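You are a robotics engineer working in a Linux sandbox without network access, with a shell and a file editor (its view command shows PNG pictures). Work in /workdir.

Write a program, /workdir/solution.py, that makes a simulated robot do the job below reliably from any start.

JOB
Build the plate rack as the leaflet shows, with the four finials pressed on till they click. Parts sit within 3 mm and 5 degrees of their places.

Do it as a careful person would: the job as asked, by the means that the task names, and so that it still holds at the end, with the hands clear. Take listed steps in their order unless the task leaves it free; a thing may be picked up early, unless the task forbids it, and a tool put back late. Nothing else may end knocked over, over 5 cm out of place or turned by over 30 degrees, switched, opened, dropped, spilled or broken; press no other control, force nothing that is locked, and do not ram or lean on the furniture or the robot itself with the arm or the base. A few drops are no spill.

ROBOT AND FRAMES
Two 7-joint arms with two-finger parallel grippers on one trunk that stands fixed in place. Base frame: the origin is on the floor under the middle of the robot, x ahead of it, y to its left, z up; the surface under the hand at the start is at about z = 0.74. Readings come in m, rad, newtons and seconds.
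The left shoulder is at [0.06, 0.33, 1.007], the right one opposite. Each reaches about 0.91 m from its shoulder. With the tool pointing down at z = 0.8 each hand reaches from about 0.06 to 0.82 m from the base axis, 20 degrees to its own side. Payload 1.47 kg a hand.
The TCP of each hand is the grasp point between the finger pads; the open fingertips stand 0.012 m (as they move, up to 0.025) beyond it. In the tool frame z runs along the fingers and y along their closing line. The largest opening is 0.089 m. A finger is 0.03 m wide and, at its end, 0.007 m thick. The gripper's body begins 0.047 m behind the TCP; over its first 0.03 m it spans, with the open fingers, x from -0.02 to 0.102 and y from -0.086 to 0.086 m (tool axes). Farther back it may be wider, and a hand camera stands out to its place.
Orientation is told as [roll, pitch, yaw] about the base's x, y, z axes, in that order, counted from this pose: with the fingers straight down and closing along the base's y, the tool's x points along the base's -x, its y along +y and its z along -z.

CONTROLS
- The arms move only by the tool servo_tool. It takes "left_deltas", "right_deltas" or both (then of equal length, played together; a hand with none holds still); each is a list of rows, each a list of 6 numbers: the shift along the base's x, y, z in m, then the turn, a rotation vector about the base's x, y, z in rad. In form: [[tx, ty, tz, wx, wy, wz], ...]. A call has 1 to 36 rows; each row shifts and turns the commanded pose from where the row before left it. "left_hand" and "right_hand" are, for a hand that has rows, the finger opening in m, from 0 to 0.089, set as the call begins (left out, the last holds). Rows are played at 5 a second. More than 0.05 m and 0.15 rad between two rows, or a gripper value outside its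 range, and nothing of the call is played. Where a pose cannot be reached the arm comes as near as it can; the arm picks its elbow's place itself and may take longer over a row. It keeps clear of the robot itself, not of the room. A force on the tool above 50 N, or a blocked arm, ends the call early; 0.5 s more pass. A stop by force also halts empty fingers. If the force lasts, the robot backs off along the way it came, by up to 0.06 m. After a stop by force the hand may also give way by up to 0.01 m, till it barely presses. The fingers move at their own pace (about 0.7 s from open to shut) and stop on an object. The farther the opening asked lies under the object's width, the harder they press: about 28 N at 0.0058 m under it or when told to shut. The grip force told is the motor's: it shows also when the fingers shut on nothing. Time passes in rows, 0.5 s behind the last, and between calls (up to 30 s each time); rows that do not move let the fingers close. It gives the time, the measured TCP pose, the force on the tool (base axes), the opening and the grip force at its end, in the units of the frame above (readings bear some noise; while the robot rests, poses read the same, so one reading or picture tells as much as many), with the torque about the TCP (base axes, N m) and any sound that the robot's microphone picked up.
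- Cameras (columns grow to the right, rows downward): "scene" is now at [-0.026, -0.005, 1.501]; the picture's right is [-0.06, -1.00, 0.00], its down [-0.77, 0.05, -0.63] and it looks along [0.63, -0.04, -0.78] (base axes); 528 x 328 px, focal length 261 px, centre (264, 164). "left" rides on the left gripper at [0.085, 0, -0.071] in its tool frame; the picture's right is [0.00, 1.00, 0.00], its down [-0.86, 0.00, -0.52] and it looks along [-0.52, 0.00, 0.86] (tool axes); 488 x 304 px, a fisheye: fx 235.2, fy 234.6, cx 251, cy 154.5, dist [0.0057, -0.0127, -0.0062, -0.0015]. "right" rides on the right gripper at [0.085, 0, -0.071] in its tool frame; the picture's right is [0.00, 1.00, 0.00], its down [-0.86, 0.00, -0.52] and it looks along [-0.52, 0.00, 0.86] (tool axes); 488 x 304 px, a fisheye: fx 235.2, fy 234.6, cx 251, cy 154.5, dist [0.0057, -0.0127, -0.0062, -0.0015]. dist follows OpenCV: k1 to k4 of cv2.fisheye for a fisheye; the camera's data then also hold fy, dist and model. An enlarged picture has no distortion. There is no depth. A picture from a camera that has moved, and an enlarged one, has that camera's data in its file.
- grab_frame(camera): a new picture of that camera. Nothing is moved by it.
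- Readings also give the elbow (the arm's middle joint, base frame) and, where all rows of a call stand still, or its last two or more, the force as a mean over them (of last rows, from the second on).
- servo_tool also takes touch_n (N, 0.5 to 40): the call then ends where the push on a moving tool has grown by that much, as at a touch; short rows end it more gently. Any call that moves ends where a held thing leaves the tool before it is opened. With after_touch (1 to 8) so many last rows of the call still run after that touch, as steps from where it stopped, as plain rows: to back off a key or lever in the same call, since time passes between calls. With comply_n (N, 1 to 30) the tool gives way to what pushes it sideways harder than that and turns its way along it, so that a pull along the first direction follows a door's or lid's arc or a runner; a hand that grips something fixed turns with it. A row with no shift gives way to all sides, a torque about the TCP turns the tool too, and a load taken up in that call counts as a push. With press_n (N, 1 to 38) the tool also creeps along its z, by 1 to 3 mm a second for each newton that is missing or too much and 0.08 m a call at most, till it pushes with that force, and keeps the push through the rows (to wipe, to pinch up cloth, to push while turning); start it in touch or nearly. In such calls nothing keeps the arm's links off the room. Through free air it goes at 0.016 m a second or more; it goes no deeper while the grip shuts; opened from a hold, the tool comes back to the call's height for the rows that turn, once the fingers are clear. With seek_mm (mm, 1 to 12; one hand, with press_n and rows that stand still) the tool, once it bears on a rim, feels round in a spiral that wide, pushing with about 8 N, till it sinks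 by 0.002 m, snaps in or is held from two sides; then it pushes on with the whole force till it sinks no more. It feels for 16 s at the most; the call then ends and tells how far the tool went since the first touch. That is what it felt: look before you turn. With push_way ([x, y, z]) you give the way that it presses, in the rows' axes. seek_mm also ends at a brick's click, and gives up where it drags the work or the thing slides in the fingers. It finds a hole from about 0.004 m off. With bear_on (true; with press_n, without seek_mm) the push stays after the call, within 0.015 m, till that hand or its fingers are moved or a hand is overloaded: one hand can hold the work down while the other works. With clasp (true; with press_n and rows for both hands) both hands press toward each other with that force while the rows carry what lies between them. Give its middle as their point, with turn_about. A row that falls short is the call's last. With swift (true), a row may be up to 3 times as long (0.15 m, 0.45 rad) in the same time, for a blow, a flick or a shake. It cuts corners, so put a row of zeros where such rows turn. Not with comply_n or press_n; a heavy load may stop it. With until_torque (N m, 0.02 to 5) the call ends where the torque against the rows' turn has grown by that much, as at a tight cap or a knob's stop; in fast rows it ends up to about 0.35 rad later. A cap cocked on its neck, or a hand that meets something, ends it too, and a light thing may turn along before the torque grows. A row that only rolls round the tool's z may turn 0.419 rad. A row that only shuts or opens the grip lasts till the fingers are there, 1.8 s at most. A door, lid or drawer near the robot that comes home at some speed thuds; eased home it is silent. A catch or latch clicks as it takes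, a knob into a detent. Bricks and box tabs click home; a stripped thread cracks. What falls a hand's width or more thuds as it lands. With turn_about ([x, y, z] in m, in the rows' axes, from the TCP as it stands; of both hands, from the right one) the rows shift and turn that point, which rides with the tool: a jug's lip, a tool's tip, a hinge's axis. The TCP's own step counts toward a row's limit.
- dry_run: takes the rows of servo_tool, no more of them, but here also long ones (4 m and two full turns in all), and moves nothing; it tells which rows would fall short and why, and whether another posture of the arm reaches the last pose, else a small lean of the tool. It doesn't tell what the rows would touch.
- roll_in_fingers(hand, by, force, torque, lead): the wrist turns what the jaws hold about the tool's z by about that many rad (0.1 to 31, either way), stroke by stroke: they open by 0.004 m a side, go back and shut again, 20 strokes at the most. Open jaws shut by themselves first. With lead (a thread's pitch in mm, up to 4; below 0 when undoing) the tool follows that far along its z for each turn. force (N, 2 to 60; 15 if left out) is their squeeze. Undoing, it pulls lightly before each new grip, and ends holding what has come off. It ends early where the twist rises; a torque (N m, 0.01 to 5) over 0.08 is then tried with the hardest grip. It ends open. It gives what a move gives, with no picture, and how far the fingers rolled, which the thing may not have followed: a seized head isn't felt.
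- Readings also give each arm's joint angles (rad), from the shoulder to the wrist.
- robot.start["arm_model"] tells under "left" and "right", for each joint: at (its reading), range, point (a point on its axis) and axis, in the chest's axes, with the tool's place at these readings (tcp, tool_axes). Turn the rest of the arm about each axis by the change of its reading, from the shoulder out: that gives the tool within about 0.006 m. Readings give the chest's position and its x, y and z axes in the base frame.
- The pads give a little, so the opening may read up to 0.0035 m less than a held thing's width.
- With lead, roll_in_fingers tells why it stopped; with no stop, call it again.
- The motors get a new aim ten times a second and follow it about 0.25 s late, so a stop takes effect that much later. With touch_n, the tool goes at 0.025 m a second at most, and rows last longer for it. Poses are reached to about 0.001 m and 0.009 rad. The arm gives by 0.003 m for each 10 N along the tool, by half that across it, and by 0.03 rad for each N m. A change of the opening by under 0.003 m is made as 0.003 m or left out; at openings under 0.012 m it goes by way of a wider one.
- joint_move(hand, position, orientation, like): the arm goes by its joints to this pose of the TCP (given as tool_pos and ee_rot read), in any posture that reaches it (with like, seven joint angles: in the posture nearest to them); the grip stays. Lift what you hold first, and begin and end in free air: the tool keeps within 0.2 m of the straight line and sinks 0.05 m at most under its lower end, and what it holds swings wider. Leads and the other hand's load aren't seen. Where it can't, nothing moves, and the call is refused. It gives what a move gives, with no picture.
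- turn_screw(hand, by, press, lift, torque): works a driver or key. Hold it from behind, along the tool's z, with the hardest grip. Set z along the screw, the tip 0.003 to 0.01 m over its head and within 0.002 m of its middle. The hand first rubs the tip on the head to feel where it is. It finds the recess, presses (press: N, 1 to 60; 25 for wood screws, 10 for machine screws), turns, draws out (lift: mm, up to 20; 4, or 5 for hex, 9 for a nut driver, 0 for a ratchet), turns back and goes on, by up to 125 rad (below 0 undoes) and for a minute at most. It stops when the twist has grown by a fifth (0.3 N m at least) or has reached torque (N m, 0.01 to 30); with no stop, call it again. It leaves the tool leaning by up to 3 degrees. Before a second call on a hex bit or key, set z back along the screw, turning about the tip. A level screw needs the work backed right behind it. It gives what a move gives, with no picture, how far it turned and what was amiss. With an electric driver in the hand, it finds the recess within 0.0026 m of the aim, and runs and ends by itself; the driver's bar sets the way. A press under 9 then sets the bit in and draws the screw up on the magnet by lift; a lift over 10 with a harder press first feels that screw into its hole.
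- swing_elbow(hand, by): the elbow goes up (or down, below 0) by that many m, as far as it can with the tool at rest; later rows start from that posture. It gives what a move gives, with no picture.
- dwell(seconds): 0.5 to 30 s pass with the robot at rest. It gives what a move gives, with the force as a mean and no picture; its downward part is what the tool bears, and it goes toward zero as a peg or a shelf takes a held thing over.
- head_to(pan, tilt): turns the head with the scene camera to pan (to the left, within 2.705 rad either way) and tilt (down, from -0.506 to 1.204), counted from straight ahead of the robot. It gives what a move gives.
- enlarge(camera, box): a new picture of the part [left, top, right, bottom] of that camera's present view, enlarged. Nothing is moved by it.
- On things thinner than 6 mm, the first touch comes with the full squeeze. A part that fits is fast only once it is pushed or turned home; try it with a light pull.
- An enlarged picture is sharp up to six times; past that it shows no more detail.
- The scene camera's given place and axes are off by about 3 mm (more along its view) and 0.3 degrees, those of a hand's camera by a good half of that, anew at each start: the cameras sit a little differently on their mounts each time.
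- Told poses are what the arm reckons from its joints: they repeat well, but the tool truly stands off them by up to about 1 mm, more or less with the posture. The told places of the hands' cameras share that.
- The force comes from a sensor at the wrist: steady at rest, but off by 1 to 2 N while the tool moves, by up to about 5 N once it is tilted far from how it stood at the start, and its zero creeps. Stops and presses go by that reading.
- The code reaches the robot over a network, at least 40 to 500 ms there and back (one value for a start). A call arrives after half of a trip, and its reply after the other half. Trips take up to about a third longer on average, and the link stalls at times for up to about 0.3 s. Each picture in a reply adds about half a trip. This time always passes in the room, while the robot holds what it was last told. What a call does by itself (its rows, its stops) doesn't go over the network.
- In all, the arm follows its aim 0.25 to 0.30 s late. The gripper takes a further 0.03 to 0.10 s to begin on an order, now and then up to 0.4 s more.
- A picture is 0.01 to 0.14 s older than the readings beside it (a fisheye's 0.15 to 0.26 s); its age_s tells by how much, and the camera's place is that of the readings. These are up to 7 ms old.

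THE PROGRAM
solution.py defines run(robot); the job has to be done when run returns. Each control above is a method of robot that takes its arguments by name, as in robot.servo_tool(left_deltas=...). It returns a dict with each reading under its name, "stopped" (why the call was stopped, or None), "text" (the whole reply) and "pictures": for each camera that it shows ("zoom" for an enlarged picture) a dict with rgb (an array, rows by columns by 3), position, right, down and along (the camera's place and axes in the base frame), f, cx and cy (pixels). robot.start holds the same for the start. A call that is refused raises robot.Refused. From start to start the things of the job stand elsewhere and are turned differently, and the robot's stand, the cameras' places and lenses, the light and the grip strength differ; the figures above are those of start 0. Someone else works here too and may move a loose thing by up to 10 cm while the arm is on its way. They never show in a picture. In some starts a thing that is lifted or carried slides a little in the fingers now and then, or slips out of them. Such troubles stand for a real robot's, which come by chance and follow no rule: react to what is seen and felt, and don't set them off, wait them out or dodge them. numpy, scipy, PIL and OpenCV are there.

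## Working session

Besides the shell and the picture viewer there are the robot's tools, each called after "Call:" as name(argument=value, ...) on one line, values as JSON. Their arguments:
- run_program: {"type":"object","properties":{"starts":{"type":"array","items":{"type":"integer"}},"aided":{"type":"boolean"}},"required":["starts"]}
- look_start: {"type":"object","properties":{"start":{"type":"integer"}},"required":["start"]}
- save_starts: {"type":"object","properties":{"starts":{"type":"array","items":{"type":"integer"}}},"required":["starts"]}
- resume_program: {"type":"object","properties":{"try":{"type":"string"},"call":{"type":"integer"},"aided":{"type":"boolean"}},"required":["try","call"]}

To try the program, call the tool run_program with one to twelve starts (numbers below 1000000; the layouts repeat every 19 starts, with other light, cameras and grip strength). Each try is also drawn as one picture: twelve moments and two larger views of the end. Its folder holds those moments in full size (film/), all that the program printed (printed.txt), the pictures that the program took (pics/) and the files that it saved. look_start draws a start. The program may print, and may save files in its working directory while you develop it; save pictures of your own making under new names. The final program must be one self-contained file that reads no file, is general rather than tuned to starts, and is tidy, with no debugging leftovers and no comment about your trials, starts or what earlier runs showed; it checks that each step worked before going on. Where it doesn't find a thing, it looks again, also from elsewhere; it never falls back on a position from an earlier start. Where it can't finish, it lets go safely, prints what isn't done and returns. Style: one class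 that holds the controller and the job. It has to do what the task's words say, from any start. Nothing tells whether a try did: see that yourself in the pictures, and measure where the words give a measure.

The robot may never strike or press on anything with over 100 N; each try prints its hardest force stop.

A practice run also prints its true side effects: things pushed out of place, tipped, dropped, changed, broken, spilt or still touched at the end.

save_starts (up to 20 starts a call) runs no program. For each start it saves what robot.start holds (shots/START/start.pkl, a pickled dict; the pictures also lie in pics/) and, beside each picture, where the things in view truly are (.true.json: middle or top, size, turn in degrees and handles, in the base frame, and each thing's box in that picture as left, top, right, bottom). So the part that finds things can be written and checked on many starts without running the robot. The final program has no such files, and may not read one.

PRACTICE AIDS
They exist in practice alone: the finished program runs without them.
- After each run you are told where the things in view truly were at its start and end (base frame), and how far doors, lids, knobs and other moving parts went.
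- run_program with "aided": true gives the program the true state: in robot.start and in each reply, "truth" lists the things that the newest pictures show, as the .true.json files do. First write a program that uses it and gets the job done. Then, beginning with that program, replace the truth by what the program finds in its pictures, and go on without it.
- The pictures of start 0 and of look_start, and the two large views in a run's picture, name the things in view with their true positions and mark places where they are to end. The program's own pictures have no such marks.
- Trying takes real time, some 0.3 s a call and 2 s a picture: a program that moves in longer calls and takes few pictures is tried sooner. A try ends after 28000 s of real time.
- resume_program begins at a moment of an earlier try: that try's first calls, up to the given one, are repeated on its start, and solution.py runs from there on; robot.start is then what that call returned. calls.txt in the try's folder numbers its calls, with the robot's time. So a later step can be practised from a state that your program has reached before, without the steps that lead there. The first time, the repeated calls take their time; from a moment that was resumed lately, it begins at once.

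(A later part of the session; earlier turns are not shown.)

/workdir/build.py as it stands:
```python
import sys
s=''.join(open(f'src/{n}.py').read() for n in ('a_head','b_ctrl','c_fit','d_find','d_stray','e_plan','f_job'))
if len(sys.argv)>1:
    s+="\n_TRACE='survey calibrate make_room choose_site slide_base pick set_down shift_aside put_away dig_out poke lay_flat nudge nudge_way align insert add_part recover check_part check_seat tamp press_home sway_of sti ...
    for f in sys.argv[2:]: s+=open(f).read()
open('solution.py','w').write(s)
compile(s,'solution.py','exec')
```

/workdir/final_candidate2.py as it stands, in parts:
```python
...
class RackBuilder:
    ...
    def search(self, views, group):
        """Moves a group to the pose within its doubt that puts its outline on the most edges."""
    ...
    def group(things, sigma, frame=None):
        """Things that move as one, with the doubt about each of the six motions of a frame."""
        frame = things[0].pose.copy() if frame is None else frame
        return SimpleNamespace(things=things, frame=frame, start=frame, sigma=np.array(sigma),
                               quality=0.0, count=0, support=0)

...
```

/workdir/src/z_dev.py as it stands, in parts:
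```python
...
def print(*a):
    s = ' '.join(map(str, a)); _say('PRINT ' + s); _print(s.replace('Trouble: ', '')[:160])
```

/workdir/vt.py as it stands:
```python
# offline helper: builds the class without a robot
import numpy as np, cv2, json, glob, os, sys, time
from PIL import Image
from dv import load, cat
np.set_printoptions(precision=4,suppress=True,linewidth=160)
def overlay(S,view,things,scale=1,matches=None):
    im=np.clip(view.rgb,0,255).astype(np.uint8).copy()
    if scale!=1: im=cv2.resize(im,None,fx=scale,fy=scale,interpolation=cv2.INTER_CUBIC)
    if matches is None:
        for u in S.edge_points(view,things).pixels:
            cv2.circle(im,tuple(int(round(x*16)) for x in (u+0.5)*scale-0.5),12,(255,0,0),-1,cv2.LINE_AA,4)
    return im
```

```bash
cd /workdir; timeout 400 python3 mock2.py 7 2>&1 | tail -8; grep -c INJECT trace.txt
```

```text
    return step()
  File "/workdir/solution.py", line 2466, in <lambda>
    self.persist(lambda: self.add_part(kind))
                         ~~~~~~~~~~~~~^^^^^^
  File "/workdir/solution.py", line 2653, in _a8
    self.use(None); self.robot.grab_frame(camera='scene')
                    ^^^^^^^^^^^^^^^^^^^^^
AttributeError: 'R' object has no attribute 'grab_frame'
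0
```

Call:
run_program(starts=[215,207,33,136,141,143], aided=true)

```text
start 215: the program ran to its end; ended at 1366 s after 839 calls; force stops 0; side effects: none; picture: runs/038_start215/film.png
truly, at the start (base frame, m): plate rack base middle [0.705, 0.132, 0.751], turned -92.0 degrees; corner post middle [0.603, 0.469, 0.818], turned -90.0 degrees; corner post middle [0.603, 0.423, 0.818], turned -90.0 degrees; corner post middle [0.603, 0.377, 0.818], turned -90.0 degrees; corner post middle [0.603, 0.331, 0.818], turned -90.0 degrees; dowel middle [0.555, 0.469, 0.804], turned -90.0 degrees; dowel middle [0.555, 0.423, 0.804], turned -90.0 degrees; dowel middle [0.555, 0.377, 0.804], turned -90.0 degrees; dowel middle [0.555, 0.331, 0.804], turned -90.0 degrees; dowel middle [0.507, 0.469, 0.804], turned -90.0 degrees; dowel middle [0.507, 0.423, 0.804], turned -90.0 degrees; dowel middle [0.507, 0.377, 0.804], turned -90.0 degrees; dowel middle [0.507, 0.331, 0.804], turned -90.0 degrees; drilled top rail middle [0.552, -0.143, 0.76], turned 173.0 degrees; walnut cap strip middle [0.615, -0.239, 0.756], turned 0.0 degrees; drilled top rail middle [0.588, -0.375, 0.748], turned -15.0 degrees
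truly, at the end (base frame, m): plate rack base middle [0.603, 0.077, 0.751], turned -91.0 degrees; corner post middle [0.556, 0.203, 0.814], turned -118.0 degrees; corner post middle [0.55, -0.047, 0.814], turned -137.0 degrees; corner post middle [0.656, 0.2, 0.814], turned -106.0 degrees; corner post middle [0.65, -0.049, 0.814], turned -123.0 degrees; dowel middle [0.555, 0.153, 0.805], turned -125.0 degrees; dowel middle [0.553, 0.103, 0.805], turned -125.0 degrees; dowel middle [0.552, 0.053, 0.806], turned -125.0 degrees; dowel middle [0.551, 0.003, 0.805], turned -136.0 degrees; dowel middle [0.655, 0.15, 0.805], turned -119.0 degrees; dowel middle [0.654, 0.1, 0.805], turned -123.0 degrees; dowel middle [0.653, 0.05, 0.805], turned -122.0 degrees; dowel middle [0.651, 0.0, 0.805], turned -119.0 degrees; drilled top rail middle [0.654, 0.075, 0.855], turned 89.0 degrees; walnut cap strip middle [0.615, -0.239, 0.756], turned 0.0 degrees; drilled top rail middle [0.553, 0.078, 0.855], turned 89.0 degrees
                      ~~~~~~~~~~~~~^^^^^^
  File "solution.py", line 2654, in _a8
    raise KeyError('stop after the dowels')
KeyError: 'stop after the dowels'

real 2337 cpu 89 MB 317

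start 207: the program ran to its end; ended at 1479 s after 947 calls; force stops 0; side effects: none; picture: runs/038_start207/film.png
truly, at the start (base frame, m): plate rack base middle [0.711, -0.004, 0.751], turned 70.0 degrees; corner post middle [0.653, 0.369, 0.818], turned -90.0 degrees; corner post middle [0.653, 0.323, 0.818], turned -90.0 degrees; corner post middle [0.653, 0.277, 0.818], turned -90.0 degrees; corner post middle [0.653, 0.231, 0.818], turned -90.0 degrees; dowel middle [0.605, 0.369, 0.804], turned -90.0 degrees; dowel middle [0.605, 0.323, 0.804], turned -90.0 degrees; dowel middle [0.605, 0.277, 0.804], turned -90.0 degrees; dowel middle [0.605, 0.231, 0.804], turned -90.0 degrees; dowel middle [0.557, 0.369, 0.804], turned -90.0 degrees; dowel middle [0.557, 0.323, 0.804], turned -90.0 degrees; dowel middle [0.557, 0.277, 0.804], turned -90.0 degrees; dowel middle [0.557, 0.231, 0.804], turned -90.0 degrees; drilled top rail middle [0.665, -0.223, 0.76], turned 0.0 degrees; walnut cap strip middle [0.664, -0.331, 0.756], turned 1.0 degrees; drilled top rail middle [0.665, -0.281, 0.76], turned 0.0 degrees
truly, at the end (base frame, m): plate rack base middle [0.611, -0.001, 0.751], turned 70.0 degrees; corner post middle [0.606, 0.133, 0.814], turned -114.0 degrees; corner post middle [0.523, -0.102, 0.814], turned -132.0 degrees; corner post middle [0.701, 0.099, 0.814], turned -107.0 degrees; corner post middle [0.617, -0.136, 0.814], turned -122.0 degrees; dowel middle [0.59, 0.086, 0.805], turned -119.0 degrees; dowel middle [0.573, 0.039, 0.806], turned -118.0 degrees; dowel middle [0.556, -0.008, 0.805], turned -118.0 degrees; dowel middle [0.54, -0.055, 0.805], turned -119.0 degrees; dowel middle [0.684, 0.052, 0.805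], turned -120.0 degrees; dowel middle [0.667, 0.005, 0.805], turned -118.0 degrees; dowel middle [0.651, -0.042, 0.818], turned -115.0 degrees; dowel middle [0.634, -0.089, 0.806], turned -117.0 degrees; drilled top rail middle [0.565, 0.016, 0.855], turned 70.0 degrees; walnut cap strip middle [0.664, -0.331, 0.756], turned 1.0 degrees; drilled top rail middle [0.659, -0.019, 0.855], turned 70.0 degrees
injected stall.
                      ~~~~~~~~~~~~~^^^^^^
  File "solution.py", line 2654, in _a8
    raise KeyError('stop after the dowels')
KeyError: 'stop after the dowels'

real 2431 cpu 91 MB 319

start 33: the program ran to its end; ended at 1489 s after 945 calls; force stops 0; side effects: none; picture: runs/038_start33/film.png
truly, at the start (base frame, m): plate rack base middle [0.729, -0.037, 0.751], turned 78.0 degrees; corner post middle [0.653, 0.369, 0.818], turned -90.0 degrees; corner post middle [0.653, 0.323, 0.818], turned -90.0 degrees; corner post middle [0.653, 0.277, 0.818], turned -90.0 degrees; corner post middle [0.653, 0.231, 0.818], turned -90.0 degrees; dowel middle [0.605, 0.369, 0.804], turned -90.0 degrees; dowel middle [0.605, 0.323, 0.804], turned -90.0 degrees; dowel middle [0.605, 0.277, 0.804], turned -90.0 degrees; dowel middle [0.605, 0.231, 0.804], turned -90.0 degrees; dowel middle [0.557, 0.369, 0.804], turned -90.0 degrees; dowel middle [0.557, 0.323, 0.804], turned -90.0 degrees; dowel middle [0.557, 0.277, 0.804], turned -90.0 degrees; dowel middle [0.557, 0.231, 0.804], turned -90.0 degrees; drilled top rail middle [0.665, -0.223, 0.76], turned 0.0 degrees; walnut cap strip middle [0.667, -0.339, 0.756], turned 4.0 degrees; drilled top rail middle [0.665, -0.281, 0.76], turned 0.0 degrees
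truly, at the end (base frame, m): plate rack base middle [0.613, -0.022, 0.751], turned 77.0 degrees; corner post middle [0.592, 0.11, 0.814], turned -116.0 degrees; corner post middle [0.537, -0.134, 0.814], turned -133.0 degrees; corner post middle [0.689, 0.089, 0.814], turned -111.0 degrees; corner post middle [0.634, -0.155, 0.814], turned -121.0 degrees; dowel middle [0.581, 0.061, 0.805], turned -121.0 degrees; dowel middle [0.57, 0.012, 0.805], turned -121.0 degrees; dowel middle [0.559, -0.036, 0.805], turned -119.0 degrees; dowel middle [0.548, -0.085, 0.805], turned -120.0 degrees; dowel middle [0.678, 0.04, 0.805], turned -121.0 degrees; dowel middle [0.667, -0.009, 0.805], turned -118.0 degrees; dowel middle [0.656, -0.058, 0.805], turned -115.0 degrees; dowel middle [0.645, -0.106, 0.807], turned -119.0 degrees; drilled top rail middle [0.565, -0.012, 0.855], turned 77.0 degrees; walnut cap strip middle [0.667, -0.339, 0.756], turned 4.0 degrees; drilled top rail middle [0.661, -0.033, 0.855], turned 77.0 degrees
injected stall.
                      ~~~~~~~~~~~~~^^^^^^
  File "solution.py", line 2654, in _a8
    raise KeyError('stop after the dowels')
KeyError: 'stop after the dowels'

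real 2552 cpu 92 MB 319

start 136: the program ran to its end; ended at 1274 s after 830 calls; force stops 0; side effects: none; picture: runs/038_start136/film.png
truly, at the start (base frame, m): plate rack base middle [0.591, -0.078, 0.751], turned 90.0 degrees; corner post middle [0.603, 0.319, 0.818], turned -90.0 degrees; corner post middle [0.603, 0.273, 0.818], turned -90.0 degrees; corner post middle [0.603, 0.227, 0.818], turned -90.0 degrees; corner post middle [0.603, 0.181, 0.818], turned -90.0 degrees; dowel middle [0.555, 0.319, 0.804], turned -90.0 degrees; dowel middle [0.555, 0.273, 0.804], turned -90.0 degrees; dowel middle [0.555, 0.227, 0.804], turned -90.0 degrees; dowel middle [0.555, 0.181, 0.804], turned -90.0 degrees; dowel middle [0.507, 0.319, 0.804], turned -90.0 degrees; dowel middle [0.507, 0.273, 0.804], turned -90.0 degrees; dowel middle [0.507, 0.227, 0.804], turned -90.0 degrees; dowel middle [0.507, 0.181, 0.804], turned -90.0 degrees; drilled top rail middle [0.615, -0.273, 0.76], turned 0.0 degrees; walnut cap strip middle [0.576, -0.395, 0.756], turned 2.0 degrees; drilled top rail middle [0.615, -0.331, 0.76], turned 0.0 degrees
truly, at the end (base frame, m): plate rack base middle [0.578, -0.067, 0.751], turned 89.0 degrees; corner post middle [0.53, 0.059, 0.814], turned -118.0 degrees; corner post middle [0.527, -0.191, 0.814], turned -129.0 degrees; corner post middle [0.629, 0.057, 0.814], turned -104.0 degrees; corner post middle [0.626, -0.193, 0.814], turned -120.0 degrees; dowel middle [0.529, 0.009, 0.805], turned -123.0 degrees; dowel middle [0.529, -0.041, 0.805], turned -121.0 degrees; dowel middle [0.528, -0.091, 0.805], turned -121.0 degrees; dowel middle [0.527, -0.141, 0.805], turned -119.0 degrees; dowel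 middle [0.629, 0.007, 0.805], turned -118.0 degrees; dowel middle [0.628, -0.043, 0.805], turned -117.0 degrees; dowel middle [0.628, -0.093, 0.806], turned -119.0 degrees; dowel middle [0.627, -0.143, 0.805], turned -121.0 degrees; drilled top rail middle [0.628, -0.068, 0.855], turned 89.0 degrees; walnut cap strip middle [0.576, -0.395, 0.756], turned 2.0 degrees; drilled top rail middle [0.529, -0.066, 0.855], turned 89.0 degrees
                      ~~~~~~~~~~~~~^^^^^^
  File "solution.py", line 2654, in _a8
    raise KeyError('stop after the dowels')
KeyError: 'stop after the dowels'

real 2284 cpu 86 MB 314

start 141: the program ran to its end; ended at 1683 s after 1008 calls; force stops 0; side effects: none; picture: runs/038_start141/film.png
truly, at the start (base frame, m): plate rack base middle [0.634, 0.025, 0.751], turned -96.0 degrees; corner post middle [0.603, 0.369, 0.818], turned -90.0 degrees; corner post middle [0.603, 0.323, 0.818], turned -90.0 degrees; corner post middle [0.603, 0.277, 0.818], turned -90.0 degrees; corner post middle [0.603, 0.231, 0.818], turned -90.0 degrees; dowel middle [0.555, 0.369, 0.804], turned -90.0 degrees; dowel middle [0.555, 0.323, 0.804], turned -90.0 degrees; dowel middle [0.555, 0.277, 0.804], turned -90.0 degrees; dowel middle [0.555, 0.231, 0.804], turned -90.0 degrees; dowel middle [0.507, 0.369, 0.804], turned -90.0 degrees; dowel middle [0.507, 0.323, 0.804], turned -90.0 degrees; dowel middle [0.507, 0.277, 0.804], turned -90.0 degrees; dowel middle [0.507, 0.231, 0.804], turned -90.0 degrees; drilled top rail middle [0.584, -0.216, 0.76], turned -6.0 degrees; walnut cap strip middle [0.612, -0.335, 0.756], turned 3.0 degrees; drilled top rail middle [0.615, -0.281, 0.76], turned 0.0 degrees
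truly, at the end (base frame, m): plate rack base middle [0.634, 0.024, 0.751], turned -96.0 degrees; corner post middle [0.596, 0.153, 0.814], turned -111.0 degrees; corner post middle [0.572, -0.096, 0.814], turned -129.0 degrees; corner post middle [0.696, 0.144, 0.814], turned -102.0 degrees; corner post middle [0.671, -0.105, 0.814], turned -115.0 degrees; dowel middle [0.591, 0.103, 0.805], turned -120.0 degrees; dowel middle [0.586, 0.054, 0.805], turned -116.0 degrees; dowel middle [0.581, 0.004, 0.805], turned -116.0 degrees; dowel middle [0.577, -0.046, 0.805], turned -115.0 degrees; dowel middle [0.691, 0.094, 0.805], turned -118.0 degrees; dowel middle [0.686, 0.044, 0.805], turned -112.0 degrees; dowel middle [0.681, -0.005, 0.818], turned -117.0 degrees; dowel middle [0.676, -0.055, 0.805], turned -118.0 degrees; drilled top rail middle [0.584, 0.028, 0.855], turned 84.0 degrees; walnut cap strip middle [0.612, -0.335, 0.756], turned 3.0 degrees; drilled top rail middle [0.684, 0.02, 0.855], turned 84.0 degrees
injected stall.
                      ~~~~~~~~~~~~~^^^^^^
  File "solution.py", line 2654, in _a8
    raise KeyError('stop after the dowels')
KeyError: 'stop after the dowels'

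real 2811 cpu 91 MB 318

start 143: the program ran to its end; ended at 1270 s after 824 calls; force stops 0; side effects: none; picture: runs/038_start143/film.png
truly, at the start (base frame, m): plate rack base middle [0.703, 0.132, 0.751], turned -77.0 degrees; corner post middle [0.703, 0.469, 0.818], turned -90.0 degrees; corner post middle [0.703, 0.423, 0.818], turned -90.0 degrees; corner post middle [0.703, 0.377, 0.818], turned -90.0 degrees; corner post middle [0.703, 0.331, 0.818], turned -90.0 degrees; dowel middle [0.655, 0.469, 0.804], turned -90.0 degrees; dowel middle [0.655, 0.423, 0.804], turned -90.0 degrees; dowel middle [0.655, 0.377, 0.804], turned -90.0 degrees; dowel middle [0.655, 0.331, 0.804], turned -90.0 degrees; dowel middle [0.607, 0.469, 0.804], turned -90.0 degrees; dowel middle [0.607, 0.423, 0.804], turned -90.0 degrees; dowel middle [0.607, 0.377, 0.804], turned -90.0 degrees; dowel middle [0.607, 0.331, 0.804], turned -90.0 degrees; drilled top rail middle [0.715, -0.123, 0.76], turned 0.0 degrees; walnut cap strip middle [0.715, -0.239, 0.756], turned 0.0 degrees; drilled top rail middle [0.635, -0.192, 0.76], turned 180.0 degrees
truly, at the end (base frame, m): plate rack base middle [0.563, 0.074, 0.751], turned -77.0 degrees; corner post middle [0.487, 0.184, 0.814], turned -122.0 degrees; corner post middle [0.543, -0.059, 0.814], turned -139.0 degrees; corner post middle [0.583, 0.207, 0.814], turned -108.0 degrees; corner post middle [0.64, -0.037, 0.814], turned -122.0 degrees; dowel middle [0.498, 0.136, 0.806], turned -125.0 degrees; dowel middle [0.509, 0.087, 0.806], turned -128.0 degrees; dowel middle [0.521, 0.038, 0.806], turned -129.0 degrees; dowel middle [0.532, -0.01, 0.805], turned -139.0 degrees; dowel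 middle [0.595, 0.158, 0.805], turned -121.0 degrees; dowel middle [0.606, 0.11, 0.806], turned -122.0 degrees; dowel middle [0.617, 0.061, 0.805], turned -123.0 degrees; dowel middle [0.629, 0.012, 0.805], turned -119.0 degrees; drilled top rail middle [0.612, 0.085, 0.855], turned 103.0 degrees; walnut cap strip middle [0.715, -0.239, 0.756], turned 0.0 degrees; drilled top rail middle [0.515, 0.063, 0.855], turned -77.0 degrees
                      ~~~~~~~~~~~~~^^^^^^
  File "solution.py", line 2654, in _a8
    raise KeyError('stop after the dowels')
KeyError: 'stop after the dowels'

real 2094 cpu 85 MB 315
```

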